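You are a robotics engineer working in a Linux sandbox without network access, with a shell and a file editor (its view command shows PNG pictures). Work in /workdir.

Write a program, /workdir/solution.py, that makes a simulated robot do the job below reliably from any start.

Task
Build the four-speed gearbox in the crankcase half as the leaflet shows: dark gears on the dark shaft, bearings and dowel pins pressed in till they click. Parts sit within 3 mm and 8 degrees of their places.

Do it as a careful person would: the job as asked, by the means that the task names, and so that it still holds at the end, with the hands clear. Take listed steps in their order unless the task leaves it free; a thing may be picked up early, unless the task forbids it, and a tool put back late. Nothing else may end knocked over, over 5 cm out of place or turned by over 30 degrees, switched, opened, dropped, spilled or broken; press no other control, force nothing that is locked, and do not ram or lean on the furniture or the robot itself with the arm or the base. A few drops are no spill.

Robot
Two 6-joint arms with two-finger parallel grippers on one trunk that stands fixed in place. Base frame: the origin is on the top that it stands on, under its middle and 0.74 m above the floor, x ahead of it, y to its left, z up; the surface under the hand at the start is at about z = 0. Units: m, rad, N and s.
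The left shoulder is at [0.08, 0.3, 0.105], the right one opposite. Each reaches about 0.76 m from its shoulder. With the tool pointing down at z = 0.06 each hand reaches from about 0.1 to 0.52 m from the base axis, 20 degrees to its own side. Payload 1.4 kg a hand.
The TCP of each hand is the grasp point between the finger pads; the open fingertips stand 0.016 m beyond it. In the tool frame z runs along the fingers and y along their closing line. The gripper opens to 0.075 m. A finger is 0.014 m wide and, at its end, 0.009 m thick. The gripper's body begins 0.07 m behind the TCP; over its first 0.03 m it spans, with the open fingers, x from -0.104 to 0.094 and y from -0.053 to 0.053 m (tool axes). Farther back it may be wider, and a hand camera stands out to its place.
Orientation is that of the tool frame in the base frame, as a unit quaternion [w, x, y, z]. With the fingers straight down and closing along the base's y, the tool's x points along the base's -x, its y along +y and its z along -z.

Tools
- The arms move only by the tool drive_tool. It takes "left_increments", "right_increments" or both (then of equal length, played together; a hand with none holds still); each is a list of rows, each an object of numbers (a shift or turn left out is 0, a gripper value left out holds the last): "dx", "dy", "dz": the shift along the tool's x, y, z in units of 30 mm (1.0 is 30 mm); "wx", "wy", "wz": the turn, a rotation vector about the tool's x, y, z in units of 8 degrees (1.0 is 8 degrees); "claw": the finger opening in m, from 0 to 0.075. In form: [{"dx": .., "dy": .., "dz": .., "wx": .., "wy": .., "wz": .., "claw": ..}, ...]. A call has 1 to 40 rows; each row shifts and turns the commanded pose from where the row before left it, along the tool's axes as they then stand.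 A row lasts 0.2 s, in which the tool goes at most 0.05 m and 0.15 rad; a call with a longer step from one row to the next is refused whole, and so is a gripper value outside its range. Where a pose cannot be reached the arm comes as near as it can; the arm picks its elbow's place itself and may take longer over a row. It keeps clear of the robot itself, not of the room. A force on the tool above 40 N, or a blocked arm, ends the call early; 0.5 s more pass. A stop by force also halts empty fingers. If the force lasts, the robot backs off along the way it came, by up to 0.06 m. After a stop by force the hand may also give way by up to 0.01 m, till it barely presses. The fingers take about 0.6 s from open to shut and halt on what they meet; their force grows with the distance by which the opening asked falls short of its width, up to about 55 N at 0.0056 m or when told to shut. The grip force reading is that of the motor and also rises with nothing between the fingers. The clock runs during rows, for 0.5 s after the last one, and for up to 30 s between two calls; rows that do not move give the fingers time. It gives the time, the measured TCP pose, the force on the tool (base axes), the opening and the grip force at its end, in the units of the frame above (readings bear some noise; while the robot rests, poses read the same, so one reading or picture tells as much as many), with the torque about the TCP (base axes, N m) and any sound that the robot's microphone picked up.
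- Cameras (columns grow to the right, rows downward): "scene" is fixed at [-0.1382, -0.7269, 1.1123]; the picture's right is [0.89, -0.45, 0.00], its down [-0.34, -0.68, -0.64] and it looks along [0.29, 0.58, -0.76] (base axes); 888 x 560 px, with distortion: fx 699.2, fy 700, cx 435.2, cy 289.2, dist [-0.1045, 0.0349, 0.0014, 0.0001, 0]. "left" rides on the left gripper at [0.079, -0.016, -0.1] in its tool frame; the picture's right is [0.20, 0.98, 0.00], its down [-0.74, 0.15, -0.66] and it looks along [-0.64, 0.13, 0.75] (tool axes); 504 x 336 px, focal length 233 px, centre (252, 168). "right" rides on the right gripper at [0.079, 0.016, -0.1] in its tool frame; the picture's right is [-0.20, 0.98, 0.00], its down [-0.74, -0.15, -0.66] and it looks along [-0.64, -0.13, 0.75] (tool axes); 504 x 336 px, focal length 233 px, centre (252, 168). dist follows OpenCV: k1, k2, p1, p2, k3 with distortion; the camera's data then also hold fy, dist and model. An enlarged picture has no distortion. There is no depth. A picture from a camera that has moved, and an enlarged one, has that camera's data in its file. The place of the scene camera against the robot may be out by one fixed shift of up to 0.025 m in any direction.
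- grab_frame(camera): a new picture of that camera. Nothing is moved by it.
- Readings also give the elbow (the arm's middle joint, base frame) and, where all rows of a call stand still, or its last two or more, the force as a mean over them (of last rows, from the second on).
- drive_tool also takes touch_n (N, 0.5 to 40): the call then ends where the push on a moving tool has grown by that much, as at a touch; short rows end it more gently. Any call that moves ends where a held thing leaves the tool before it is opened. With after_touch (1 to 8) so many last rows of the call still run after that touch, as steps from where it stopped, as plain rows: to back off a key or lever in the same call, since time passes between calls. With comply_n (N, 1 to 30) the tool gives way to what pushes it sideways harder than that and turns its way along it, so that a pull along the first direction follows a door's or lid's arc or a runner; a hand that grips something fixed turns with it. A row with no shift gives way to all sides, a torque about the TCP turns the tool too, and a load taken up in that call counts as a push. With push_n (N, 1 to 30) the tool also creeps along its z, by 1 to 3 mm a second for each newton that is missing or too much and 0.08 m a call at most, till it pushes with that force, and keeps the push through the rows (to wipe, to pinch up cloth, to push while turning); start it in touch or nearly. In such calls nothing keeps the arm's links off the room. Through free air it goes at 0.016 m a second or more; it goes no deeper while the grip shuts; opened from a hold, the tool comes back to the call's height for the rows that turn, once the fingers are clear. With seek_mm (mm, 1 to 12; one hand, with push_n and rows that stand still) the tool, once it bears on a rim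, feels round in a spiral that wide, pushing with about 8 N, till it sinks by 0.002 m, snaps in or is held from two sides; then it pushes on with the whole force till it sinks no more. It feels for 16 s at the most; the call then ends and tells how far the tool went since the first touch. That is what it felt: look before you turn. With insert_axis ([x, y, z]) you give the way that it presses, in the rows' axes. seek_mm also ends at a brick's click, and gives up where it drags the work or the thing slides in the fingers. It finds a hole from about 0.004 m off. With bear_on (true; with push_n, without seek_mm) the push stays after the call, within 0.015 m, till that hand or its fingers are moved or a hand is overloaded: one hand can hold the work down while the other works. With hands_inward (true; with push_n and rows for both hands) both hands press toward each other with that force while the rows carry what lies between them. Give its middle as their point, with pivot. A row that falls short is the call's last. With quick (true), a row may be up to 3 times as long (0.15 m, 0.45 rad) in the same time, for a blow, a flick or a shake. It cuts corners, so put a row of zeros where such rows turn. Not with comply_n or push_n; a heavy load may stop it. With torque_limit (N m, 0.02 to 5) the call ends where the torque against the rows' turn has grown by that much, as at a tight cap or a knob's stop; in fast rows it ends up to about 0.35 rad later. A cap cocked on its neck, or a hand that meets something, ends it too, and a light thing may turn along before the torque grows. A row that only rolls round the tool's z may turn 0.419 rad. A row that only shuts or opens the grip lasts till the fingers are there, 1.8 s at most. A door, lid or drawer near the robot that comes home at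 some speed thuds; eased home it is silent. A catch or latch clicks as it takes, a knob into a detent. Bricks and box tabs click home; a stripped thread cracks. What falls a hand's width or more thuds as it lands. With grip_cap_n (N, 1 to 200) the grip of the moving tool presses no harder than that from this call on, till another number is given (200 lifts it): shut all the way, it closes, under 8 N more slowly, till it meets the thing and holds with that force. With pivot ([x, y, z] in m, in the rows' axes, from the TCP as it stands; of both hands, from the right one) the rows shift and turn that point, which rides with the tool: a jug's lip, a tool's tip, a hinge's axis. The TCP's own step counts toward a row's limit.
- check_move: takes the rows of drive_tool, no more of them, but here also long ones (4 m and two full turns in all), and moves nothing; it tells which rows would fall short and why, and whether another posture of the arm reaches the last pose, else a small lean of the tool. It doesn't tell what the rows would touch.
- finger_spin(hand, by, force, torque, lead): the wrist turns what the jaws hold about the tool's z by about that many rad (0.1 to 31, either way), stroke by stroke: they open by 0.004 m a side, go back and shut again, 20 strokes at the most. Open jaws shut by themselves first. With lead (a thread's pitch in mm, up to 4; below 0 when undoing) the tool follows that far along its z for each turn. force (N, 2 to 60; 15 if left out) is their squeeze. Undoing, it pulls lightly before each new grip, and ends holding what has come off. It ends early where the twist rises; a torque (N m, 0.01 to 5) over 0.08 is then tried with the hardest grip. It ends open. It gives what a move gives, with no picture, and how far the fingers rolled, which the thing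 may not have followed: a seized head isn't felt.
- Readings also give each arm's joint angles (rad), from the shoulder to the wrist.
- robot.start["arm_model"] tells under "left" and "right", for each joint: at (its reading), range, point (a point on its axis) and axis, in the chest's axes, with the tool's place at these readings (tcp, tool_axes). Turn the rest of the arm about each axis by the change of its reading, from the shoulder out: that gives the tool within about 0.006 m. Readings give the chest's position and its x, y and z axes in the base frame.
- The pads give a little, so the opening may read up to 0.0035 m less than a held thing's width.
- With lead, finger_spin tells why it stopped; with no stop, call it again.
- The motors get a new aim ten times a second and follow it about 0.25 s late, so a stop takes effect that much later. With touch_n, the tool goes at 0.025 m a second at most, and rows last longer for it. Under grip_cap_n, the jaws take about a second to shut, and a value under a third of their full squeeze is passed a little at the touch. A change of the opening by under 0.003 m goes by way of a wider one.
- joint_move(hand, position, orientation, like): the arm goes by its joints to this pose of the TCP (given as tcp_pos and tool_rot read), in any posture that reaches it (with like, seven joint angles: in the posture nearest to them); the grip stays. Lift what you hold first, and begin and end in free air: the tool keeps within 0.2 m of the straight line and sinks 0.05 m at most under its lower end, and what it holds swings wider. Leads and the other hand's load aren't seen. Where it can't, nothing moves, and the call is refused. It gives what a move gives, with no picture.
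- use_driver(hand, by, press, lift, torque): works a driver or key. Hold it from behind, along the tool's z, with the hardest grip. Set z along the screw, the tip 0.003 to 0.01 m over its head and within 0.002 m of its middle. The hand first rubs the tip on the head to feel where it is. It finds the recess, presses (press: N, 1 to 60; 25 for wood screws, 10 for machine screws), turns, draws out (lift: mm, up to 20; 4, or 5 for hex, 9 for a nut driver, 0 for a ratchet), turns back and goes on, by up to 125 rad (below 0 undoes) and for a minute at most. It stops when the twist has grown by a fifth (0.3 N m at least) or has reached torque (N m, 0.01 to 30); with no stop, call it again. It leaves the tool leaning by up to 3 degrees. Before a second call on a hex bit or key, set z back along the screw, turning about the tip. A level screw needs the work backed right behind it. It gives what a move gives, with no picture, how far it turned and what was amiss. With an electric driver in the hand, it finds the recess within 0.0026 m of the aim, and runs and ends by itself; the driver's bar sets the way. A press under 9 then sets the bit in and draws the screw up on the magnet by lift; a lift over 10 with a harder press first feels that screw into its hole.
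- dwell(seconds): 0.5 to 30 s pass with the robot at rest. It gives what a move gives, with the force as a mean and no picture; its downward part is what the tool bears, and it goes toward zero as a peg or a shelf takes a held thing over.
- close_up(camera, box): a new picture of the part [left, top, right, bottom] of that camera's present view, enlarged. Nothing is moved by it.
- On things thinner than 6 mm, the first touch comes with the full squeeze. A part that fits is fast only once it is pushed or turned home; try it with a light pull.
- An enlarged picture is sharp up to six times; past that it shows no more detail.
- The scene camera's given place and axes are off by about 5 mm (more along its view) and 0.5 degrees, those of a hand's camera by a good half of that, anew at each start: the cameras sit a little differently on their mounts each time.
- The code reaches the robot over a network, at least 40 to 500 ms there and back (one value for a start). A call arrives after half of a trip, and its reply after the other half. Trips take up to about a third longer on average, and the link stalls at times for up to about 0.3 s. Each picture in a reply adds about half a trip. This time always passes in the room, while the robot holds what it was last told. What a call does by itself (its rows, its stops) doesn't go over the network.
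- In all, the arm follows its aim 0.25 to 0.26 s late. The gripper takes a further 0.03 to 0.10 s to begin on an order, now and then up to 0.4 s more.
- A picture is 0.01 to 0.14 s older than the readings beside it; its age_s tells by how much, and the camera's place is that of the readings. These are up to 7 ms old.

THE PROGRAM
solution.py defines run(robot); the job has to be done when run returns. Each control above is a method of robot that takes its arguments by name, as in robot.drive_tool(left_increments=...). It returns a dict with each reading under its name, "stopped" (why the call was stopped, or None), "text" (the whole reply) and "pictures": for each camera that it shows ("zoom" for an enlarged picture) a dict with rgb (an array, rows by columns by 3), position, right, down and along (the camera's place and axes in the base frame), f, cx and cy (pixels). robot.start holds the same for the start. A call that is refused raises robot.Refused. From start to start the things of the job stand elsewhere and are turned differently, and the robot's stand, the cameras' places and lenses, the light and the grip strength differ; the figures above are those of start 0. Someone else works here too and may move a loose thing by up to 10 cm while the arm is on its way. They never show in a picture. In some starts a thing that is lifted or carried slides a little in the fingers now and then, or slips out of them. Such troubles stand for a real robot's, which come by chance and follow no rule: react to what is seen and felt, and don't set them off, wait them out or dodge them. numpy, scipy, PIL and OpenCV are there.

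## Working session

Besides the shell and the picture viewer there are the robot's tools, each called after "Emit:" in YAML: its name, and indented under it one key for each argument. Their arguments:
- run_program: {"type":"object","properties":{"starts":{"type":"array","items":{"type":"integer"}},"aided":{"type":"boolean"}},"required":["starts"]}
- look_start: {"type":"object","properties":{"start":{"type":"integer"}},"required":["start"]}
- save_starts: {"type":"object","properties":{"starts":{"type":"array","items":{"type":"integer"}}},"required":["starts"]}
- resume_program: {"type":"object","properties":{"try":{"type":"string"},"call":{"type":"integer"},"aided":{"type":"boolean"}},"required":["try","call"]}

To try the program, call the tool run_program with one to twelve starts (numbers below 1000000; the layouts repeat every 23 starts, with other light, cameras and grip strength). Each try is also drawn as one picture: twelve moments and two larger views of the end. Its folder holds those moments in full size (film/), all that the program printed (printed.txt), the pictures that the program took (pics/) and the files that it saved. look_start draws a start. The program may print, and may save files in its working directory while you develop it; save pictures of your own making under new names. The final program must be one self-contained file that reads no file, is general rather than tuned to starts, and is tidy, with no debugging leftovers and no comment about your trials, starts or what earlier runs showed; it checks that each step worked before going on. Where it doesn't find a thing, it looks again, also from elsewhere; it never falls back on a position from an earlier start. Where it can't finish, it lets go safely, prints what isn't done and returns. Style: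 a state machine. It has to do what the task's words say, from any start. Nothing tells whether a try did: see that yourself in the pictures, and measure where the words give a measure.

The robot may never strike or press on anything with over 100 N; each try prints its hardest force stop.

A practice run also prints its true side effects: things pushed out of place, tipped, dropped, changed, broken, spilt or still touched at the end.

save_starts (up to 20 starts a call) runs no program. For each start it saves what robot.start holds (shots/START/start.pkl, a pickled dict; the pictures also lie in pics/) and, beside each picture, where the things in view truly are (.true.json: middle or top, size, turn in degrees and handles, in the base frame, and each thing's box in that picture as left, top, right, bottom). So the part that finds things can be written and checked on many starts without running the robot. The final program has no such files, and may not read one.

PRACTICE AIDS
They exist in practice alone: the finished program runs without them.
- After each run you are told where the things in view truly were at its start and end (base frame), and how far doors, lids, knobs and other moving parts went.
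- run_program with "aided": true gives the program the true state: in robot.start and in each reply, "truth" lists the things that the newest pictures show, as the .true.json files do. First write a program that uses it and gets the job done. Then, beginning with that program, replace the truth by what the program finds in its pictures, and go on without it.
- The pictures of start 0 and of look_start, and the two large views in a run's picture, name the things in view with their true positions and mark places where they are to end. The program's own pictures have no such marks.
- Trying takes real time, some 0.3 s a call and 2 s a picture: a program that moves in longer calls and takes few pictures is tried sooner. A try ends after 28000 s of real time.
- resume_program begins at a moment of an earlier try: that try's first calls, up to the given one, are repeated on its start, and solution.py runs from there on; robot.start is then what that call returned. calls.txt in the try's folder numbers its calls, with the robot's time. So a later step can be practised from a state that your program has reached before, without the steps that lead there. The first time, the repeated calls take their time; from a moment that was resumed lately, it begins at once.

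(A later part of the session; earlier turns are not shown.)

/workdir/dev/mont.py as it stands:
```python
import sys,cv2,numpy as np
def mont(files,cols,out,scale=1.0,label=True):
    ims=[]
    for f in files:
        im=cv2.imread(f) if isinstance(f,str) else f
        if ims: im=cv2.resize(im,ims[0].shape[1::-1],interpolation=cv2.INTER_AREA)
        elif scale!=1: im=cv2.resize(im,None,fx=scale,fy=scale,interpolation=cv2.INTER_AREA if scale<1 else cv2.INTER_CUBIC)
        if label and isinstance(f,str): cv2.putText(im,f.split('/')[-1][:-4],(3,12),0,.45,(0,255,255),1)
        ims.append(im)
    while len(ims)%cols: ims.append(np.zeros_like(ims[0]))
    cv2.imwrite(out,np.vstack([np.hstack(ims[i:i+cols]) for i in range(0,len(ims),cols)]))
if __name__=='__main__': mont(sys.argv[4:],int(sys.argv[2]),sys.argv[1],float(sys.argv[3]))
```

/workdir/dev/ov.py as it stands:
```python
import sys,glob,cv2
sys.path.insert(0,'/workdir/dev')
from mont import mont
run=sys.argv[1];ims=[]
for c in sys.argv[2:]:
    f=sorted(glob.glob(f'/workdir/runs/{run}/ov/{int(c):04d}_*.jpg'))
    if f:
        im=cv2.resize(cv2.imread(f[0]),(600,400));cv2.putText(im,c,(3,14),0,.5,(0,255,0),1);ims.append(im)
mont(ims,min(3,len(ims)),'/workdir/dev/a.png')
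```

View /workdir/dev/a.png

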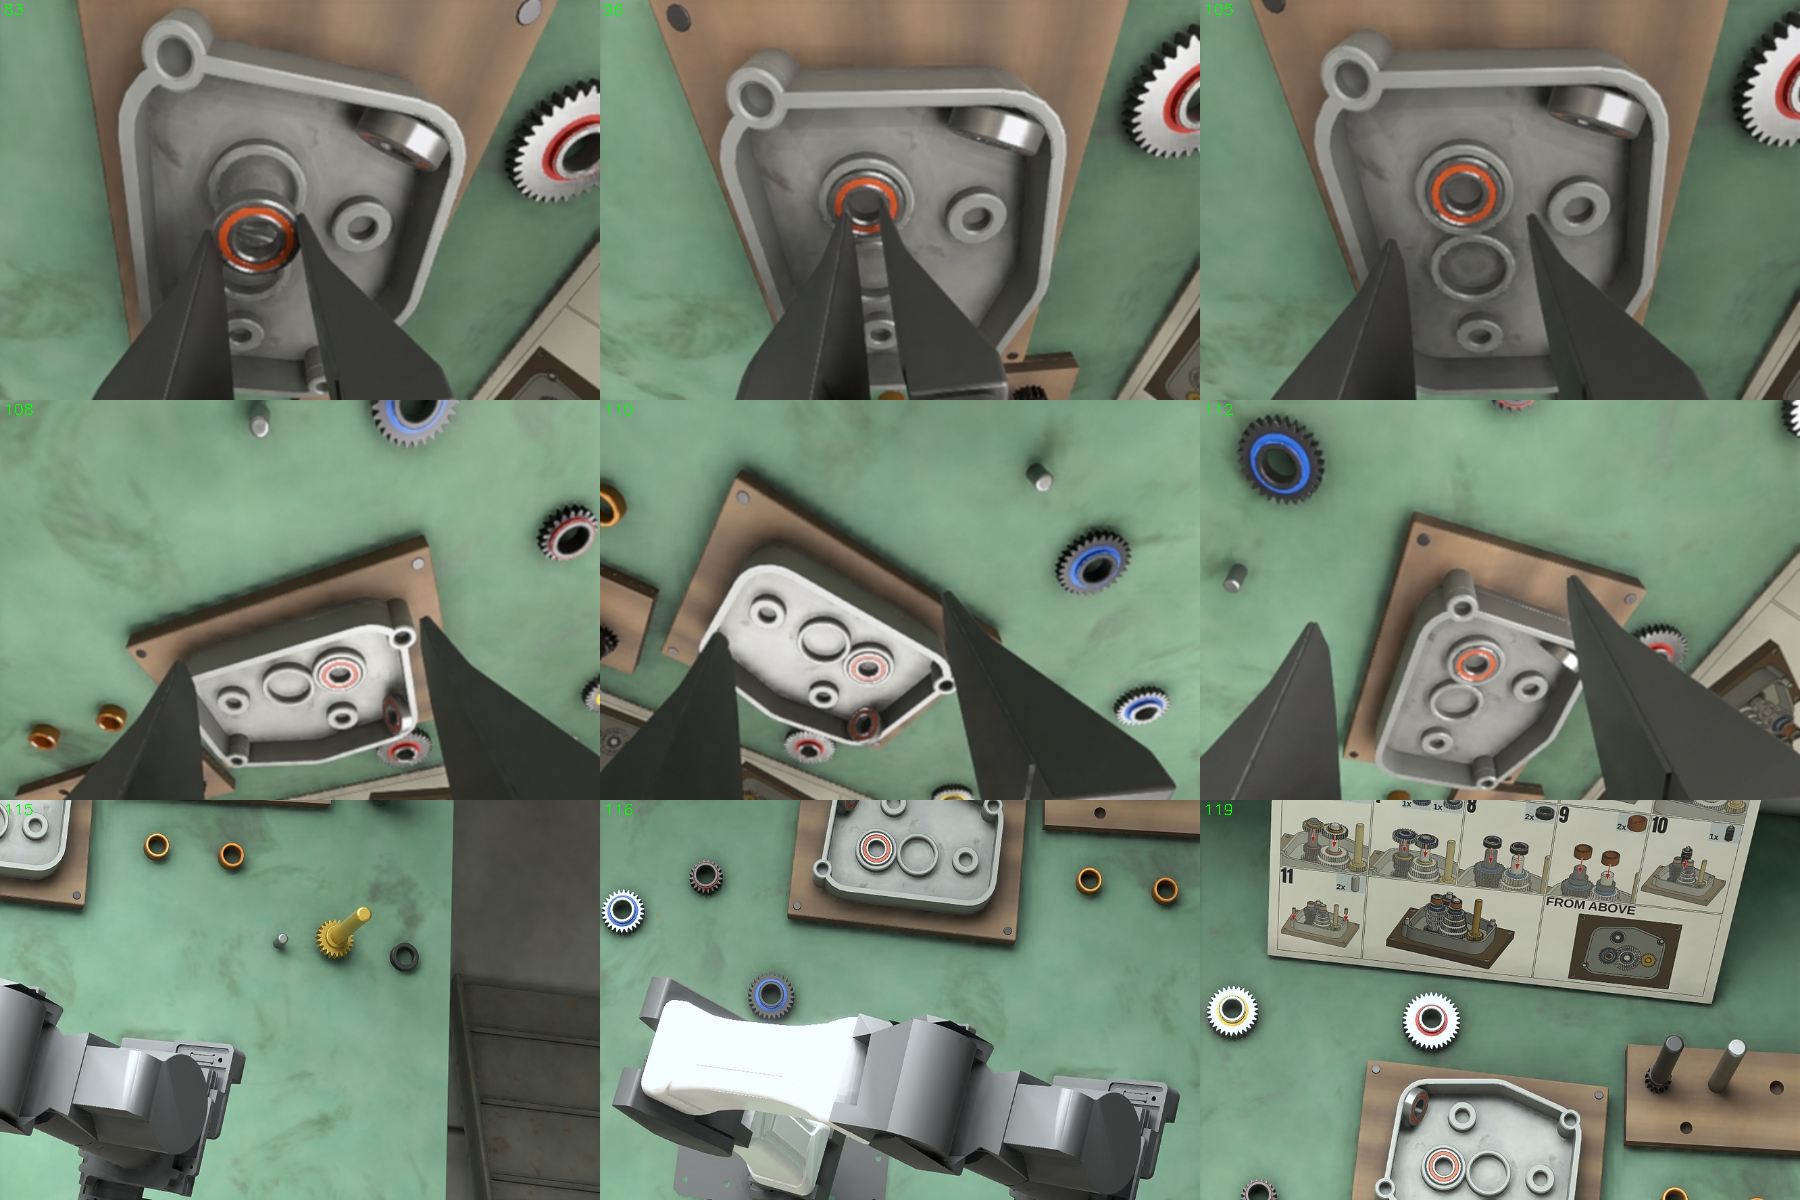

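```bash
cd /workdir && for r in runs/0*; do [ -f $r/log.txt ] || continue; n=$(grep -c "CHOOSE\|PICK" $r/log.txt); grep -H "EXC.*\(left the tool\|slipped\)\|TEST DROP" $r/log.txt | cut -c6-150; done; for s in 0 1 2 4 6; do python3 dev/ins.py 014_start$s | head -24 | cut -c1-420; done
```

```text
010_start2/log.txt: 195  326.5   EXC Interrupted('stopped in row 14 (right hand): the held thing left the tool; the commanded pose is now the mea
012_start0/log.txt: 398  663.6   EXC Interrupted('stopped in row 9 (left hand): the held thing left the tool; the commanded pose is now the measu
012_start0/log.txt: 413  687.9   EXC Interrupted('stopped in row 9 (left hand): the held thing left the tool; the commanded pose is now the measu
012_start4/log.txt: 311  585.1   EXC Interrupted('stopped in row 5 (left hand): the held thing left the tool; the commanded pose is now the measu
012_start4/log.txt: 602 1123.3   EXC Interrupted('stopped in row 11 (left hand): the held thing left the tool; the commanded pose is now the meas
014_start1/log.txt:  84  270.0   EXC Interrupted('stopped in row 10 (left hand): the held thing left the tool; the commanded pose is now the meas
014_start11/log.txt:  65  244.9   EXC Interrupted('stopped in row 14 (right hand): the held thing left the tool; the commanded pose is now the me
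014_start2/log.txt: 363  629.1   EXC Interrupted('stopped in row 5 (right hand): the held thing left the tool; the commanded pose is now the meas
014_start5/log.txt: 203  409.5   TEST DROP
014_start5/log.txt: 205  411.4   EXC Interrupted('the part has slipped out') ['grip:988', 'send:1597']
014_start5/log.txt: 524 1191.5   TEST DROP
014_start5/log.txt: 526 1193.4   EXC Interrupted('the part has slipped out') ['grip:988', 'send:1597']
014_start6/log.txt: 291  523.3   EXC Interrupted('stopped in row 9 (right hand): the held thing left the tool; the commanded pose is now the meas
014_start6/log.txt: 464  785.1   EXC Interrupted('stopped in row 12 (right hand): the held thing left the tool; the commanded pose is now the mea
014_start8/log.txt: 211  390.0   TEST DROP
014_start8/log.txt: 213  391.9   EXC Interrupted('the part has slipped out') ['grip:988', 'send:1597']
014_start9/log.txt:  83  285.7   TEST DROP
014_start9/log.txt:  85  288.0   EXC Interrupted('the part has slipped out') ['grip:988', 'send:1597']
014_start9/log.txt: 360 1291.4   TEST DROP
014_start9/log.txt: 362 1293.7   EXC Interrupted('the part has slipped out') ['grip:988', 'send:1597']
014_start0
 SEARCH
64 (bearing, main) l c5 t5 s5 [0.5 0.8 -5.2]F0 h3.8 PRESS click10 T0[0 9]
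104 (bearing, counter) l c5 t10 s6 [-0.3 -0.2 -2.2]F0 [0.2 0.1 -5.2]F4 h3.8 PRESS T0[26 35]
137 (main shaft, main) r c3 t30 s0 [0.4 1.2 -2.8]F2 h-0.1 T0[26 122]
173 (counter shaft, counter) r c2 t25 s0 [-1.1 -0.5 -2.2]F-0 [-1.6 -0.3 -2.5]F-1 [-2.1 -2.1 1.2]F-1 [-1.8 -2.8 -0.2]F2 [-1.1 0.4 -4.7]F-1 h1.8 T0[26 122]
267 (white bright, counter) l c8 t15 s17 [0.1 -1. -4.5]F-2 h19.5 T0[35 50]
296 (kick shaft, kick) l c1 t15 s0 [0.1 0.2 -3.6]F-2 h0.0 T0[26 135]
326 (red dark, main) l c7 t20 s0 [0.3 -1.1 -7.1]F-0 h-0.2 T0[50 65]
359 (red bright, counter) l c7 t15 s0 [1.6 0.3 -3.3]F-1 h0.2 T0[50 65]
385 (yellow dark, main) l c5 t15 s0 [1.2 -0.8 -6.1]F-1 h0.9 T0[65 80]
416 (yellow bright, counter) l c6 t10 s0 [0.6 -0.3 -1.4]F0 [0.7 -0. -4.8]F-0 h0.7 T0[65 80]
446 (blue dark, main) l c5 t10 s0 [0.2 -0.5 -4.3]F-0 h0.9 T0[80 95]
475 (blue bright, counter) l c6 t10 s0 [0.3 -0.5 -2.3]F0 [0.6 -0.2 -3.9]F-1 h1.0 T0[80 95]
502 (spacer ring, main) l c6 t15 SEARCH
564 (spacer ring, main) l c6 t15 SEARCH
572 (spacer ring, main) l c6 t15 s0 [1.1 0.2 -1.9]F1 [1.2 0.1 -7.5]F-0 h0.7 T0[95 105]
598 (spacer ring, counter) l c9 t30 s0 [1.4 0.1 -4.8]F0 h0.3 T0[95 105]
629 (bronze bush, main) l c5 t15 s0 [0.1 0. -4.4]F1 h1.0 T0[105 119]
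659 (bronze bush, counter) l c6 t15 s0 [0.6 -0.2 -6.8]F-0 h1.0 T0[105 119]
693 (shift drum, drum) l c3 t15 s0 [0. -0.2 -1.8]F-1 [1. -0. -7.7]F-3 h0.4 T0[26 107]
723 (dowel pin, near pin) l c9 t25 s0 [0.2 -0.3 -1.1]F5 [0.2 -0.3 -6.9]F0 click10 h0.2 T0[41 63]
759 (dowel pin, far pin) r c6 t20 s7 [-0.7 0.6 0.5]F-1 [-0.8 0.2 -1.1]F-0 [0.7 1.6 -3.4]F-1 h6.6 PRESS click10 T0[41 63]
822  INSPECT bronze bush [-1. -0.9 0. ] RETIRE
014_start1
 SEARCH
64 (bearing, main) l c6 t15 REACH EXC@68:APPROACH'the robot would be in its own way') ['approach:19
72 (bearing, main) l c6 t5 EXC@84:CARRY'stopped in row 10 (left hand): the held thing lef
88 (bearing, main) l c7 t0 EXC@111:GRASP"the grip is not the part's width") ['grasp:1933']
115 (bearing, main) l c7 t20 s6 [-0.5 1.1 -5.4]F4 h3.6 PRESS click10 T0[26 35]
163 (bearing, counter) SEARCH
220 (bearing, counter) l c6 t5 SET_DOWN
245 (bearing, counter) l c5 t10 s7 [-0.7 0.6 -4.2]F3 h4.8 PRESS click10 T0[26 35]
277 (main shaft, main) r c3 t30 s0 [0.7 0.9 -1.8]F-2 [0.7 0.9 -1.9]F-1 [-0.6 -1.9 1.4]F-2 [-0.4 -1.4 -2.7]F-4 h0.5 T0[26 122]
352 (counter shaft, counter) r c2 t25 s0 [-0.9 0.9 1.7]F-2 [-0.7 1.3 -3.1]F-2 h0.2 T0[26 122]
389 (white bright, counter) l c8 t15 s18 [-0.5 -0.5 -4.1]F-2 h20.3 T0[35 50]
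418 (kick shaft, kick) l c0 t10 s0 [-1.5 -0.6 -4.3]F-2 h0.1 T0[26 135]
446 (red dark, main) l c7 t-5 s0 [0.7 0.5 -7.5]F-1 h0.3 T0[50 65] PRESS T0[50 65]
488 (red bright, counter) l c7 t15 s0 [0.3 -0.3 -6.7]F-2 h-0.1 T0[50 65]
520 (yellow dark, main) l c5 t15 s0 [-1.1 0. -8.5]F-1 h0.6 T0[65 80]
560 (yellow bright, counter) l c6 t10 s0 [0.7 -0.6 -0.6]F2 [0.6 -0.4 -0.9]F3 s0 [-0.2 -0. -6.2]F-2 h-0.0 T0[65 80]
613 (blue dark, main) l c4 t5 s0 s0 [-0.8 -0.1 -6. ]F-2 h1.3 T0[80 95]
650 (blue bright, counter) l c6 t15 s0 s0 [-0.5 -0.5 -6.2]F-1 h1.2 T0[80 95]
686 (spacer ring, main) l c6 t5 SEARCH
716 (spacer ring, main) l c6 t5 s0 [-0.8 -0.5 -7.6]F-0 h1.1 T0[95 105]
753 (spacer ring, counter) r c9 t30 s0 [-0.1 -0. 4.1]F1 [-0.1 0.2 -0.5]F1 s0 [-0.1 0.3 1.1]F1 [0.3 0.1 -0.3]F0 s0 [-0.2 0.1 1.1]F-0 [0.1 0. -2.2]F-0 s0 [0.6 0.2 -0.5]F0 [0.4 0.6 -0.4]F2 s0 [-0.1 0.6 -1.8]F1 [-0. 0. -3.]F4 h0.2 T0[95 105]
879 (bronze bush, main) l c5 t10 s0 [-0.9 0.2 -8.9]F-1 h1.1 T0[105 119]
916 (bronze bush, counter) l c6 t15 s0 [-0.2 0.3 -7.6]F1 h-0.5 T0[105 119]
014_start2
 SEARCH
27 (bearing, main) r c5 t5 s8 [0.4 1.2 -3.5]F5 h5.5 PRESS click10 T0[0 9]
64 (bearing, counter) r c6 t5 s8 [-0.8 -0.2 -3.3]F4 h5.7 PRESS click10 T0[26 35]
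98 (main shaft, main) r c0 t20 s0 [0.1 -0.6 -6.3]F-1 h-0.4 T0[26 122]
131 (counter shaft, counter) r c1 t20 s0 [0.7 -0.2 -4.7]F-1 h-0.6 T0[26 122]
158 (white bright, counter) r c9 t15 s18 [1. 0.7 -4.2]F-2 h20.5 T0[35 50]
187 (kick shaft, kick) r c4 t30 s0 s0 [-0.2 0. -5.2]F-2 h0.6 T0[26 135]
229 (red dark, main) r c8 t15 s21 [0.9 -0.5 -4.9]F0 h21.6 T0[50 65]
260 (red bright, counter) r c9 t15 s23 [0.3 0.4 -5.5]F-1 h49.7 T0[50 65]
293 (yellow dark, main) r c7 t15 s0 [0.3 -0.8 -3.6]F1 h1.0 T0[65 80]
322 (yellow bright, counter) r c9 t15 s21 [1.2 -0.4 -5.6]F-0 h26.1 T0[65 80]
351 (blue dark, main) r c6 t15 EXC@363:GRASP'stopped in row 5 (right hand): the held thing lef
367 (blue dark, main) SEARCH
369 (blue dark, main) r c6 t15 s0 [-0.3 0.9 -2.6]F-1 h0.7 T0[80 95]
398 (blue bright, counter) r c10 t25 s0 [0.4 -0.2 -4.6]F-1 h0.9 T0[80 95]
426 (spacer ring, main) r c10 t20 s0 [0.8 -0.3 -3.1]F1 h0.7 T0[95 105]
455 (spacer ring, counter) r c12 t38 EXC@462:GRASP'the part between the fingers') ['grasp:1929']
466 (spacer ring, counter) r c14 t42 EXC@480:GRASP'the part between the fingers') ['grasp:1929']
484 (spacer ring, counter) r c14 t42 SEARCH
501 (spacer ring, counter) r c13 t42 EXC@521:CARRY'the case') ['carry:2006'] EXC@526:CARRY'the case') ['carry:2006'] EXC@531:CARRY'the case') ['carry:2006'] SET_DOWN
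541 (spacer ring, counter) r c9 t20 s0 [0.4 -1.9 -3.1]F1 h0.9 T0[95 105]
569 (bronze bush, main) r c7 t15 s0 [0.4 -0.2 -3.2]F1 h0.3 T0[105 119]
594 (bronze bush, counter) r c9 t20 s0 [0.1 -0.5 -2.5]F-0 h1.0 T0[105 119]
014_start4
 SEARCH
64 (bearing, main) l c5 t10 s7 [-0.6 0.6 -4.3]F2 h4.7 PRESS click10 T0[0 9]
101 (bearing, counter) l c5 t5 s7 [-1. -0. -4.]F2 h5.0 PRESS T0[26 35]
131 (main shaft, main) l c3 t30 s0 [-0.5 -0.1 -5. ]F-2 h1.4 T0[26 122]
167 (counter shaft, counter) r c2 t25 s0 [0.1 0.3 1.9]F-1 [-0.3 0.1 -1.5]F-2 [0.5 0. 2.8]F-2 [0.6 -1.2 -2.2]F-3 [-1.5 -2.2 0.4]F-2 [-1.8 -2.3 0.2]F0 s0 [0.4 0.7 3.2]F-2 [1. 1. -0.2]F-4 [1. 0.2 1.2]F-3 [0.9 0.4 1.1]F-1 [-0.1 -0.6 -0. ]F-1 [-0.4 -0.3 -1.8]F-0 s0 [0.7 0.7 -0.4]F-1 [0.7 0.8 -0.7]F-0 [1.5 1.5 -5.8]F-2 h1.7 T0[26 122]
313 (white bright, counter) l c8 t15 s25 [-0.3 -0.3 -4.4]F-2 h28.1 T0[35 50]
347 (kick shaft, kick) r c3 t30 s0 [0.3 0.2 -3. ]F-2 h0.9 T0[26 135]
379 (red dark, main) l c7 t15 s0 s0 [-0.4 -0.5 -4.8]F0 h0.7 T0[50 65]
411 (red bright, counter) l c8 t0 s0 [0.7 0.5 -6.6]F-1 h0.4 T0[50 65]
446 (yellow dark, main) l c5 t15 s0 [0. -0.5 -3.7]F0 h0.7 T0[65 80]
476 (yellow bright, counter) l c6 t10 s0 [0.3 -0.6 -5.1]F-0 h-0.2 T0[65 80]
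507 (blue dark, main) l c4 t10 s0 [-0.5 0.1 -6.5]F-1 h0.1 T0[80 95]
537 (blue bright, counter) l c5 t15 s0 s0 [-1. -0.8 -6.4]F-1 h1.5 T0[80 95]
568 (spacer ring, main) l c6 t10 s0 [-0.2 -0.2 -5.4]F1 h1.1 T0[95 105]
597 (spacer ring, counter) l c7 t25 SEARCH
605 (spacer ring, counter) l c7 t20 s0 [0.1 -0.6 -8.4]F-1 h1.0 T0[95 105]
640 (bronze bush, main) l c6 t25 s0 [-1.2 0.9 -9.5]F-1 h2.0 T0[105 119]
670 (bronze bush, counter) r c11 t42 s0 [0. 0.3 -0.2]F2 [-0. 0.8 -0.3]F2 s0 [0.1 0.2 -0.3]F1 [0.6 0.7 -0.4]F1 s0 [-0.3 1. -1.4]F1 [-0.2 1.1 -1.5]F2 s0 [-0.1 0.8 -0.1]F2 [0.2 0.9 -0.2]F2 s0 [1.5 0.2 0. ]F1 [2.8 2.2 -0. ]F1 s0 [0.7 0.1 -0.5]F2 [0.8 0.7 -0.3]F2 s0 [-0.9 1.2 -0.6]F0 [-1. 1.5 -0.6]F2 s0 [0.8 0.3 -4.9]F0 h1.5 T0[105 119]
803 (shift drum, drum) l c2 t5 s0 [-0.5 -1.1 -3. ]F-2 h0.8 T0[26 107]
835 (dowel pin, near pin) l c8 t15 s8 EXC@888:ENTER'stopped in row 14 (left hand): the force on the t s1 [-0.7 0.6 -8.8]F5 h1.5
917 (dowel pin, far pin) r c6 t20 s8 [0. -0.1 -3.6]F0 h6.4 PRESS click10
953  INSPECT bronze bush [-0.9 -2.7 0. ] STRAIGHTEN INSPECT shift drum [0.4 -0.8 0. ] RETIRE
014_start6
 SEARCH
11 (bearing, main) r c6 t10 s7 [-0.7 -0.1 -3.8]F1 h5.2 PRESS click10 T0[26 35]
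47 (bearing, counter) r c6 t5 s7 [-0.9 0. -5.6]F4 h3.4 PRESS T0[26 35]
80 (main shaft, main) r c0 t15 s0 [0.1 -0.1 -6.3]F-1 h0.1 T0[26 122]
105 (counter shaft, counter) r c1 t15 s0 [0.5 0. -4.5]F-0 h-0.9 T0[26 122]
133 (white bright, counter) r c8 t15 s18 [-0.1 -0.8 -5.6]F-1 h17.0 T0[35 50]
163 (kick shaft, kick) r c1 t20 s0 [-0.7 0.4 -8.7]F-1 h0.2 T0[26 135]
189 (red dark, main) r c9 t30 s15 [0.8 -0.1 -8. ]F0 h22.3 T0[50 65]
216 (red bright, counter) r c9 t10 s0 [0.3 -0. -6.7]F-2 h0.6 T0[50 65]
245 (yellow dark, main) r c7 t15 s0 [0.2 0.2 -4.9]F-1 h0.8 T0[65 80]
273 (yellow bright, counter) r c7 t15 EXC@291:CARRY'stopped in row 9 (right hand): the held thing lef
295 (yellow bright, counter) SEARCH
297 (yellow bright, counter) r c7 t15 s0 [0.7 0.5 -7.7]F-1 h0.6 T0[65 80]
327 (blue dark, main) r c5 t10 s0 [0.7 -0.2 -6.1]F-1 h0.7 T0[80 95]
355 (blue bright, counter) r c7 t20 s0 [0.7 0.2 -5.9]F-1 h1.3 T0[80 95]
384 (spacer ring, main) r c6 t10 s0 [0.5 0.6 -6.1]F1 h0.7 T0[95 105]
419 (spacer ring, counter) r c7 t15 s0 [0.4 0.8 -7. ]F-0 h1.0 T0[95 105]
448 (bronze bush, main) r c6 t10 EXC@464:CARRY'stopped in row 12 (right hand): the held thing le
468 (bronze bush, main) r c6 t10 s0 [-0.5 0.5 -6.6]F-1 h0.8 T0[105 119]
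495 (bronze bush, counter) SEARCH
497 (bronze bush, counter) r c7 t15 s0 [0.8 0. -6.9]F1 h1.0 T0[105 119]
529 (shift drum, drum) r c2 t5 s0 [0.3 -0.3 -2.7]F-0 h-0.0 T0[26 107]
555 (dowel pin, near pin) r c8 t15 s0 [-0. -0.3 -5.9]F0 click10 h1.0
```

```bash
cd /workdir && python3 dev/ins.py 014_start1 | sed -n 25,30p | cut -c1-420; awk '$1>=835' runs/014_start4/log.txt | cut -c1-230 | head -150
```

```text
945 (shift drum, drum) l c1 t5 s0 [-0.9 0.6 -3.2]F-3 h0.8 T0[26 107]
982 (dowel pin, near pin) l c8 t15 s1 [-0.6 -0.5 -7.8]F1 click10 h1.1
1010 (dowel pin, far pin) r c6 t20 s8 s6 [-1.4 -0.5 -3.1]F0 h6.9 PRESS click10
1051  INSPECT bronze bush [-0.2 1.2 0. ] RETIRE
014_start10
 SEARCH
 835 1614.3   fit shift drum q0.70 n238 d [ 0.1  0.2 -0.3] [ 0.2 -0.1  9. ] at [397.9 121.6  25.7] z [ 0.1 -0.2]
 835 1614.3   fit shift drum q0.70 n238 d [0.  0.1 0.1] [  0.2  -0.  -11.1] at [397.8 121.5  26.1] z [ 0.1 -0.1]
 835 1614.3   fit shift drum q0.60 n237 d [0.1 0.  0. ] [4.5 0.2 5.1] at [397.8 121.5  26. ] z [-0.3 -0. ]
 835 1614.3    truth [408. 130.  67.] tilt 0 z [ 26. 107.]
 835 1614.3 CHOOSE ('dowel pin', 'near pin')
 835 1614.3   plan left  cost 8.8 tilt 15.0 spin -0.0 from [337.9 246.1] 
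 835 1614.3 APPROACH 
 838 1623.8   fit dowel pin q0.78 n115 d [-0.7 -0.4  0.8] [ -0.    1.2 -16.4] at [337.2 245.7   0.8] z [ 1.2 -0.1]
 839 1623.8    
 839 1623.8 GRASP 
 840 1626.9   centre True 0 [0.2 0.1] h -1.7
 842 1628.4   fit dowel pin q0.73 n111 d [-1.  -0.2  0.6] [-0.   0.4  3.8] at [337.  246.1   0.6] z [ 0.4 -0.1]
 848 1637.6   centre True 6 [-0.8  0.1] h -0.5
 851 1640.9   fit dowel pin q0.78 n52 d [0.3 0.3 0.1] [ 0.8  0.9 55.4] at [335.9 246.4  23.3] z [ 1.1 -0.5]
 851 1640.9   hold [ 3.4  0.1 30. ] [-15.4  -0.5] w 8.5 
 851 1640.9 CARRY 
 853 1647.4   fit Case q0.85 n293 d [-1.2 -2.1 -0.9] [-0.2  0.1 -0.3] at [348.5  91.1  -0.9] z [0.1 0.2]
 854 1647.4   fit dowel pin q0.64 n54 d [-0.3  1.1  1.3] [ -1.   -2.  -32.8] at [327.8 193.2  74.2] z [-0.1  1.8]
 856 1653.0     . drive l 4  p [336.7 187.4  93.4] F [-0.3  0.9  8. ] w 8.5 51.7  {'heard': 'pop'}
 856 1653.0   hold [ 4.1 -0.1 28.4] [-13.3  -0.6] w 8.5 short 8.5 spin -84.1
 856 1653.0 ALIGN 
 857 1654.3     . drive l 2  p [337.4 186.9  94.1] F [-3.   0.9  5.6] w 8.5 52.2  {'heard': 'snap'}
 863 1662.9   centre False 7 [5.3 0.8] h 11.1
 864 1662.9   fit Case q0.84 n315 d [-0.2  0.6 -1.7] [0.1 0.1 0.1] at [349.5  93.8  -1.7] z [ 0.1 -0.1]
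 871 1674.1   centre False 7 [-4.2  1. ] h 22.3
 872 1674.1   fit Case q0.79 n303 d [ 2.   0.5 -1.4] [ 0.2 -0.1  0. ] at [351.7  93.7  -1.4] z [-0.1 -0.2]
 879 1685.1   centre False 7 [-1.7  1.7] h 21.5
 880 1685.1   fit Case q0.82 n327 d [-1.1  1.3 -5. ] [0.5 0.7 0. ] at [348.6  94.5  -5. ] z [ 0.7 -0.5]
 887 1696.2   centre False 7 [1.7 2.3] h 25.0
 887 1696.2 ENTER 
 888 1699.8     . drive l 17  p [343.5 183.9 106.2] F [-8.5  3.5  7. ] w 8.5 51.9 stopped in row 14 (left hand): the force on the tool passed its limit at 43 N (the readings are from after the stop); the commanded pose is now the 
 888 1699.8     TEXT ['stops so far: 1, the hardest at 43 N', 'stopped in row 14 (left hand): the force on the tool passed its limit at 43 N (the readings are from after the stop); the commanded pose is now the measured one']
 888 1699.8   EXC Interrupted('stopped in row 14 (left hand): the force on the tool passed its limit at 43 N (the readings are from after the stop); the commanded pose is now the measured one') ['enter:2038', 'lower:2314', 'lower:
 888 1699.8 RECOVER 
 889 1701.0     . drive l 1  p [343.5 183.9 106.5] F [-6.5  3.5  7.4] w 8.5 52.1  {'stops so far': '1, the hardest at 43 N'}
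 890 1704.0     . drive l 10  p [350.3 184.6 120.2] F [-3.   0.1 -1.3] w 8.5 51.4  {'stops so far': '1, the hardest at 43 N'}
 891 1705.3 CARRY 
 892 1710.7     . drive l 21  p [339.2 190.5  83.5] F [-0.2  0.1  0.4] w 8.5 51.9  {'stops so far': '1, the hardest at 43 N'}
 893 1710.7   fit Case q0.77 n283 d [-2.8 -0.4  6.6] [-0.9 -0.1 -0.3] at [346.9  92.7   6.6] z [-0.1  0.9]
 894 1710.7   fit dowel pin q0.57 n55 d [-0.3 -0.2 -0.5] [-0.5  0.4  8.1] at [327.4 187.3  55.1] z [ 1.2 -3.5]
 894 1710.7   fit dowel pin q0.61 n52 d [-1.6 -1.6 -2.9] [-0.3  2.9 29.1] at [326.1 185.9  52.7] z [ 0.4 -5.7]
 895 1715.1     . drive l 3  p [336.  192.3  92.1] F [ 2.  -0.7  0.2] w 8.5 52.4  {'stops so far': '1, the hardest at 43 N'}
 896 1716.7     . drive l 3  p [335.9 191.   82.1] F [ 1.9 -0.6  1.1] w 8.5 52.0  {'stops so far': '1, the hardest at 43 N'}
 896 1716.7   hold [ 3.8 -0.2 29. ] [-13.5   0. ] w 8.5 short 1.1 spin -132.1
 896 1716.7 ALIGN 
 897 1718.1     . drive l 2  p [335.8 190.5  84.5] F [ 2.4 -0.7 -0.8] w 8.5 52.2  {'stops so far': '1, the hardest at 43 N'}
 898 1719.5     . drive l 2  p [335.6 190.4  83.7] F [ 0.9 -0.8  0. ] w 8.5 52.2  {'stops so far': '1, the hardest at 43 N'}
 899 1720.9     . drive l 2  p [335.4 190.   83.6] F [-0.3 -0.3  0.5] w 8.5 52.2  {'stops so far': '1, the hardest at 43 N'}
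 900 1722.3     . drive l 2  p [334.9 189.7  82.8] F [-0.6  1.   0. ] w 8.5 52.3  {'stops so far': '1, the hardest at 43 N'}
 901 1723.7     . drive l 2  p [334.8 189.4  80.9] F [-0.8 -0.5 -0.7] w 8.5 52.4  {'stops so far': '1, the hardest at 43 N'}
 902 1725.1     . drive l 2  p [334.9 189.1  85.4] F [ 2.  -0.4  0.1] w 8.5 52.5  {'stops so far': '1, the hardest at 43 N'}
 903 1726.5     . drive l 2  p [334.7 189.   84.3] F [-1.7  0.   0.3] w 8.5 52.1  {'stops so far': '1, the hardest at 43 N'}
 903 1726.5   centre False 7 [ 1.4 -1.6] h -0.9
 904 1726.5   fit Case q0.82 n266 d [-0.  -0.1  0.1] [-0.2  0.   0.2] at [349.7  93.1   0.1] z [0.  0.2]
 905 1729.2     . drive l 2  p [333.1 188.6  82.7] F [-1.2 -0.3 -0.4] w 8.5 51.6  {'stops so far': '1, the hardest at 43 N'}
 905 1729.2   centre True 1 [ 0.2 -0.3] h -2.4
 906 1729.2   fit Case q0.83 n272 d [ 0.4  0.2 -0.5] [-0.1  0.   0.2] at [350.2  93.4  -0.5] z [0.  0.1]
 907 1731.8     . drive l 2  p [332.7 188.6  81.3] F [-1.7  0.4 -0.7] w 8.5 51.7  {'stops so far': '1, the hardest at 43 N'}
 908 1733.2     . drive l 2  p [333.3 188.2  84.8] F [ 1.2  0.1 -0.8] w 8.5 51.8  {'stops so far': '1, the hardest at 43 N'}
 908 1733.2   centre True 2 [0.2 0.4] h -0.0
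 909 1733.2   fit Case q0.81 n292 d [0.4 0.2 1.1] [-0.  -0.1  0.1] at [350.1  93.4   1.1] z [-0.1  0. ]
 910 1735.8     . drive l 2  p [333.2 188.7  84. ] F [-1.8  0.2 -0.1] w 8.5 52.2  {'stops so far': '1, the hardest at 43 N'}
 910 1735.8   centre True 1 [-0.   0.1] h -1.5
 910 1735.8 ENTER 
 911 1738.1     . drive l 6  p [333.1 189.   70.8] F [-0.5  0.2  5.1] w 8.5 52.3  {'heard': 'snap', 'stops so far': '1, the hardest at 43 N'}
 911 1738.1   lower [-0.7  0.6 -8.8] aim -7.0 F [-0.5  0.2  5.1]
 911 1738.1   height 1.2
 911 1738.1 INSERT 
 912 1739.4     . drive l 1  p [332.8 188.8  71.1] F [-1.8  0.2  3.7] w 8.5 52.0  {'stops so far': '1, the hardest at 43 N'}
 912 1739.4   height 1.5
 912 1739.4 RELEASE 
 913 1740.5     . drive l 1  p [332.6 188.9  71.2] F [-1.5 -0.1  1.6] w 8.5 51.7  {'stops so far': '1, the hardest at 43 N'}
 914 1741.9     . drive l 1  p [332.3 188.6  70.4] F [-0.9  0.9 -0.5] w 18.5 0.2  {'stops so far': '1, the hardest at 43 N'}
 915 1744.4     . drive l 7  p [333.9 189.4 100.1] F [ 0.1  0.1 -1.6] w 18.5 0.2  {'stops so far': '1, the hardest at 43 N'}
 915 1744.4 CHECK 
 916 1744.4   fit Case q0.84 n306 d [-0.4  0.8  0.1] [0.1 0.  0.1] at [349.3  94.    0.1] z [ 0.  -0.1]
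 917 1744.4   fit dowel pin q0.54 n105 d [-0.3 -0.1  1.8] [-1.1 -1.3 -2.2] at [319.5 183.4  42.8] z [1.5 0.8]
 917 1744.4    
 917 1744.4 CHOOSE ('dowel pin', 'far pin')
 918 1755.8     . drive l 34  p [256.8 434.4 368.9] F [ 0.4 -0.2 -1.2] w 18.5 0.1  {'stops so far': '1, the hardest at 43 N'}
 918 1755.8   plan right  cost 6.2 tilt 20.0 spin 0.0 from [ 457.9 -309.1] 
 918 1755.8 APPROACH 
 920 1761.7     . drive r 18  p [ 462.8 -296.3   57.9] F [-0.1  0.3  0.7] w 24.0 0.1  {'stops so far': '1, the hardest at 43 N'}
 921 1761.7   fit dowel pin q0.70 n113 d [ 3.1 -1.  -2. ] [-0.3  0.5  0.5] at [ 461.  -310.1   -2. ] z [0.6 0.1]
 922 1761.7    
 922 1761.7 GRASP 
 923 1764.7     . drive r 3  p [ 466.1 -299.3   43.8] F [-0.1  0.3  1. ] w 24.0 0.1  {'stops so far': '1, the hardest at 43 N'}
 924 1766.1     . drive r 2  p [ 468.1 -298.8   44.6] F [-0.3  0.4 -0.2] w 24.0 0.1  {'stops so far': '1, the hardest at 43 N'}
 924 1766.1   centre True 1 [0.3 0.6] h -1.5
 925 1767.7     . drive r 3  p [ 467.3 -299.4   33. ] F [ 0.9 -1.   1.3] w 24.0 0.0  {'stops so far': '1, the hardest at 43 N'}
 926 1767.7   fit dowel pin q0.68 n111 d [-0.8 -2.2 -0.6] [-0.5 -0.4  2.4] at [ 459.4 -312.4   -0.6] z [-0.2  0.6]
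 927 1770.2     . drive r 2  p [ 466.4 -301.1   28. ] F [-1.9 -0.1 -0.4] w 24.0 0.1  {'stops so far': '1, the hardest at 43 N'}
 927 1770.2   centre True 1 [-0.9  0.1] h -0.8
 928 1771.6     . drive r 1  p [ 466.8 -301.9   27.9] F [-2.2  0.2  0.8] w 8.1 51.8  {'stops so far': '1, the hardest at 43 N'}
 929 1773.6     . drive r 5  p [ 467.  -301.4   51.3] F [-0.2  0.  -0.8] w 8.1 52.1  {'stops so far': '1, the hardest at 43 N'}
 930 1773.6   fit dowel pin q0.81 n55 d [-2.3 -0.4  1.2] [ 0.5 -0.7 52.2] at [ 457.5 -311.7   25.1] z [-0.6 -0.7]
 930 1773.6   hold [ 7.1  0.5 27.7] [-18.3  -1.4] w 8.1 
 930 1773.6 CARRY 
 931 1779.8     . drive r 20  p [406.3  32.6 100. ] F [2.5 2.2 1.6] w 8.1 52.1  {'stops so far': '1, the hardest at 43 N'}
 932 1779.8   fit Case q0.88 n290 d [ 0.3 -0.6  0.6] [0.1 0.2 0. ] at [350.   92.6   0.6] z [ 0.2 -0.1]
 933 1779.8   fit dowel pin q0.76 n56 d [ 0.8  1.1 -1.4] [ 1.4  0.8 -0.5] at [398.6  29.2  69.7] z [1.1 1.1]
 934 1783.8     . drive r 4  p [406.5  29.1  84.4] F [2.1 2.5 1. ] w 8.1 51.9  {'stops so far': '1, the hardest at 43 N'}
 934 1783.8   hold [ 6.2  0.4 29.5] [-19.7  -1.9] w 8.1 short 8.4 spin 59.9
 934 1783.8 ALIGN 
 934 1783.8   centre True 0 [-0.6 -0. ] h -2.0
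 935 1783.8   fit Case q0.86 n258 d [ 0.5 -0.5  0.2] [ 0.   0.1 -0.1] at [350.2  92.7   0.2] z [ 0.1 -0. ]
 936 1786.5     . drive r 2  p [406.5  28.8  83.5] F [-0.4 -1.  -0.7] w 8.1 52.0  {'stops so far': '1, the hardest at 43 N'}
 937 1787.9     . drive r 2  p [406.8  29.1  84.6] F [ 0.1  0.4 -1.1] w 8.1 52.1  {'stops so far': '1, the hardest at 43 N'}
 937 1787.9   centre True 2 [-0.2  0.3] h -1.8
 937 1787.9 ENTER 
 938 1790.1     . drive r 6  p [407.2  29.   77.5] F [-3.2 -3.1  0.1] w 8.3 51.4  {'stops so far': '1, the hardest at 43 N'}
 938 1790.1   lower [ 0.  -0.1 -3.6] aim -7.0 F [-3.2 -3.1  0.1]
 938 1790.1   height 6.4
 938 1790.1 INSERT 
 938 1790.1   height 6.4
 938 1790.1 RELEASE 
 939 1791.4     . drive r 1  p [407.5  28.8  78. ] F [0.9 0.5 0.5] w 8.3 52.2  {'stops so far': '1, the hardest at 43 N'}
 940 1792.9     . drive r 1  p [407.4  28.8  78.1] F [ 0.2  0.7 -0.4] w 18.3 0.1  {'stops so far': '1, the hardest at 43 N'}
 941 1795.1     . drive r 6  p [407.2  28.1 107.5] F [-3.2 -3.4 -1.8] w 18.3 0.1  {'stops so far': '1, the hardest at 43 N'}
 941 1795.1 PRESS 
 942 1800.1     . drive r 12  p [410.2  30.4 102.3] F [3.6 3.  1.3] w 0.0 37.4  {'stops so far': '1, the hardest at 43 N'}
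 943 1800.1   fit Case q0.84 n235 d [-0.7 -0.5 -0.1] [ 0.2 -0.2  0. ] at [349.   92.7  -0.1] z [-0.2 -0.2]
 944 1803.0     . drive r 3  p [409.1  29.5  89.2] F [3.5 3.  0.9] w 0.0 38.0  {'stops so far': '1, the hardest at 43 N'}
 945 1804.3     . drive r 2  p [407.9  30.7  88.3] F [-1.4  0.9  0.2] w 0.0 37.8  {'stops so far': '1, the hardest at 43 N'}
 946 1806.0     . drive r 2  p [408.1  30.9  89.2] F [ 0.3  0.8 -0.6] w 0.0 37.6  {'stops so far': '1, the hardest at 43 N'}
 946 1806.0   centre True 2 [-0.2  0.3] h -1.7
 947 1808.0     . drive r 5  p [408.   31.   88.3] F [-0.4 -0.3  0.9] w 0.0 37.6  {'stops so far': '1, the hardest at 43 N'}
 947 1808.0   lower [-0.2  0.6  7.4] aim 0.0 F [-0.4 -0.3  0.9]
 948 1809.7     . drive r 4  p [407.3  30.4  78.9] F [ 1.5  0.6 12.5] w 0.0 38.1  {'heard': 'snap', 'stops so far': '1, the hardest at 43 N'}
 948 1809.7   bear 10 [ 1.5  0.6 12.5] [399.   24.7  78.3] True
 949 1811.0     . drive r 1  p [407.4  31.1  80.8] F [-1.8 -1.1 -0.1] w 0.0 37.7  {'stops so far': '1, the hardest at 43 N'}
 950 1812.8     . drive r 4  p [407.9  30.6 100.8] F [-2.4 -1.7 -0.8] w 0.0 37.4  {'stops so far': '1, the hardest at 43 N'}
 951 1814.8     . drive r 5  p [407.8  29.7 123.6] F [-3.7 -2.6 -2.1] w 24.0 0.0  {'stops so far': '1, the hardest at 43 N'}
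 951 1814.8 CHECK 
 952 1814.8   fit Case q0.87 n282 d [-0.1 -0.5 -1.2] [-0.1  0.  -0. ] at [349.7  92.7  -1.2] z [0.  0.1]
 953 1814.8   fit dowel pin q0.62 n89 d [-0.3 -0.2  0.8] [1.1 1.  5.3] at [399.4  25.3  41.8] z [0.9 1.2]
 953 1814.8    
 953 1814.8 CHOOSE 
 953 1814.8 INSPECT 
 954 1820.7     . drive r 13  p [352.3 -24.3 181.1] F [2.7 2.7 1.9] w 75.0 0.0  {'stops so far': '1, the hardest at 43 N'}
 955 1820.7   fit Case q0.85 n233 d [-1.7  1.8  1. ] [0.1 0.  0.2] at [348.  95.   1.] z [ 0.  -0.1]
 956 1820.7   fit kick shaft q0.42 n280 d [-2.   0.6  0.9] [-0.8  0.7  4.5] at [347.7  46.7  26.9] z [-1.3  0. ]
 957 1820.7   fit bronze bush q0.06 n128 d [-1.8  0.9  7.5] [-0.2 -1.6 -0. ] at [348.  134.5 112.5] z [-1.4  0.8]
 958 1820.7   fit bronze bush q0.82 n98 d [-0.9 -2.7 -0. ] [-0.3 -0.3  3.8] at [348.8  90.5 105. ] z [-0.2 -0.3]
 959 1820.7   fit shift drum q0.67 n190 d [-0.4  0.7 -0.6] [-0.7  1.3  1. ] at [397.3 122.1  25.4] z [0.7 1.2]
 959 1820.7   fit shift drum q0.65 n190 d [-0.2  0.1 -0.3] [-0.5  1.1 -1.5] at [397.5 121.5  25.7] z [0.3 1.3]
 959 1820.7   fit shift drum q0.65 n190 d [-0.2  0.1 -0.3] [-1.1  3.1 10.9] at [397.6 121.5  25.7] z [0.3 1.3]
 959 1820.7   fit shift drum q0.29 n189 d [-0.1  0.1 -0.2] [ -4.5  -0.2 -12.8] at [397.6 121.5  25.8] z [1.6 2. ]
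 959 1820.7   askew bronze bush [-0.9 -2.7  0. ]
 959 1820.7 STRAIGHTEN 
```

```bash
cd /workdir/dev && python3 ov.py 014_start4 853 854 864 872 880 893 955 956 958; awk '$1>=959' ../runs/014_start4/log.txt | grep -v "  \. " | cut -c1-200; ls ../runs/014_start4/film
```

```text
 959 1820.7   fit shift drum q0.67 n190 d [-0.4  0.7 -0.6] [-0.7  1.3  1. ] at [397.3 122.1  25.4] z [0.7 1.2]
 959 1820.7   fit shift drum q0.65 n190 d [-0.2  0.1 -0.3] [-0.5  1.1 -1.5] at [397.5 121.5  25.7] z [0.3 1.3]
 959 1820.7   fit shift drum q0.65 n190 d [-0.2  0.1 -0.3] [-1.1  3.1 10.9] at [397.6 121.5  25.7] z [0.3 1.3]
 959 1820.7   fit shift drum q0.29 n189 d [-0.1  0.1 -0.2] [ -4.5  -0.2 -12.8] at [397.6 121.5  25.8] z [1.6 2. ]
 959 1820.7   askew bronze bush [-0.9 -2.7  0. ]
 959 1820.7 STRAIGHTEN 
 962 1838.0   fit Case q0.78 n235 d [-0.9 -0.1 -0.7] [ 0.   0.2 -0.3] at [348.8  93.1  -0.7] z [ 0.2 -0. ]
 963 1840.9   centre True 0 [0.6 0.3] h -1.0
 965 1842.8   fit Case q0.83 n226 d [0.5 0.1 0.4] [ 0.  -0.1 -0.1] at [350.2  93.3   0.4] z [-0.1 -0. ]
 972 1854.0   centre False 7 [ 9.4 -0.5] h 3.7
 975 1858.3   centre False 2 [1.9 1.2] h 3.2
 977 1862.0 INSPECT 
 979 1865.0   fit Case q0.78 n382 d [ 1.8  3.4 -0. ] [ 0.3 -0.1  0.3] at [351.6  96.6  -0. ] z [-0.1 -0.3]
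 980 1865.0   fit kick shaft q0.19 n144 d [ 4.   2.  -6.6] [  1.1   1.2 -18.6] at [353.6  48.2  19.4] z [-0.4  2. ]
 981 1865.0   fit bronze bush q0.85 n115 d [-0.1 -0.2  1.6] [0.2 0.  0. ] at [349.7 133.5 106.6] z [-0.  -0.2]
 982 1865.0   fit bronze bush q0.76 n106 d [-0.3 -0.2  1.4] [ 0.1  0.  -2.5] at [349.4  93.  106.4] z [0.1 0.1]
 983 1865.0   fit shift drum q0.70 n188 d [ 1.8 -1.9 -0.9] [ 0.7 -1.8 25.1] at [399.6 119.6  25.1] z [-0.  -0.5]
 983 1865.0   fit shift drum q0.63 n189 d [ 0.  -0.1  0.2] [ 1.2 -0.2  1.7] at [397.8 121.4  26.2] z [ 0.6 -1.1]
 983 1865.0   fit shift drum q0.63 n188 d [ 0.  -0.   0.2] [ 3.5 -0.2  0.4] at [397.8 121.4  26.2] z [ 0.6 -1.1]
 983 1865.0   fit shift drum q0.28 n186 d [-0.   0.  -0.1] [-0.1 -0.5  4.2] at [397.7 121.5  25.9] z [-3.4  2.3]
 983 1865.0   askew shift drum [ 0.4 -0.8  0. ]
 983 1865.0 RETIRE 
 984 1875.9 
 984 1875.9 calib left [ 1.4  8.5 -1.6 13.  -0.  -1.2] [ 4.5 24.8 14.4 10.6  9.6  8.5] [ 0.2  0.5  0.3  1.2  0.9  1.9 -0.   0.5  0.2  0.1 -0.   0.1  0.8] [-4.7 -8.5 -1. ] [ 0.2 -1.  -0.1]
 984 1875.9 calib right [-2.5 -8.2 -2.3  3.4 -1.6 -2.3] [ 4.1 22.5 15.6 15.3  8.4 10.2] [ 0.2  0.2  0.3 -1.1  1.1 -2.2 -0.2  0.4  0.3 -0.3 -0.5  0.1  0.2] [-14.5  -7.   -1.7] [ 0.  -0.8  0.1]
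00_0s.png
01_64s.png
02_114s.png
03_195s.png
04_310s.png
05_436s.png
06_667s.png
07_877s.png
08_1090s.png
09_1348s.png
10_1577s.png
11_1876s.png
```

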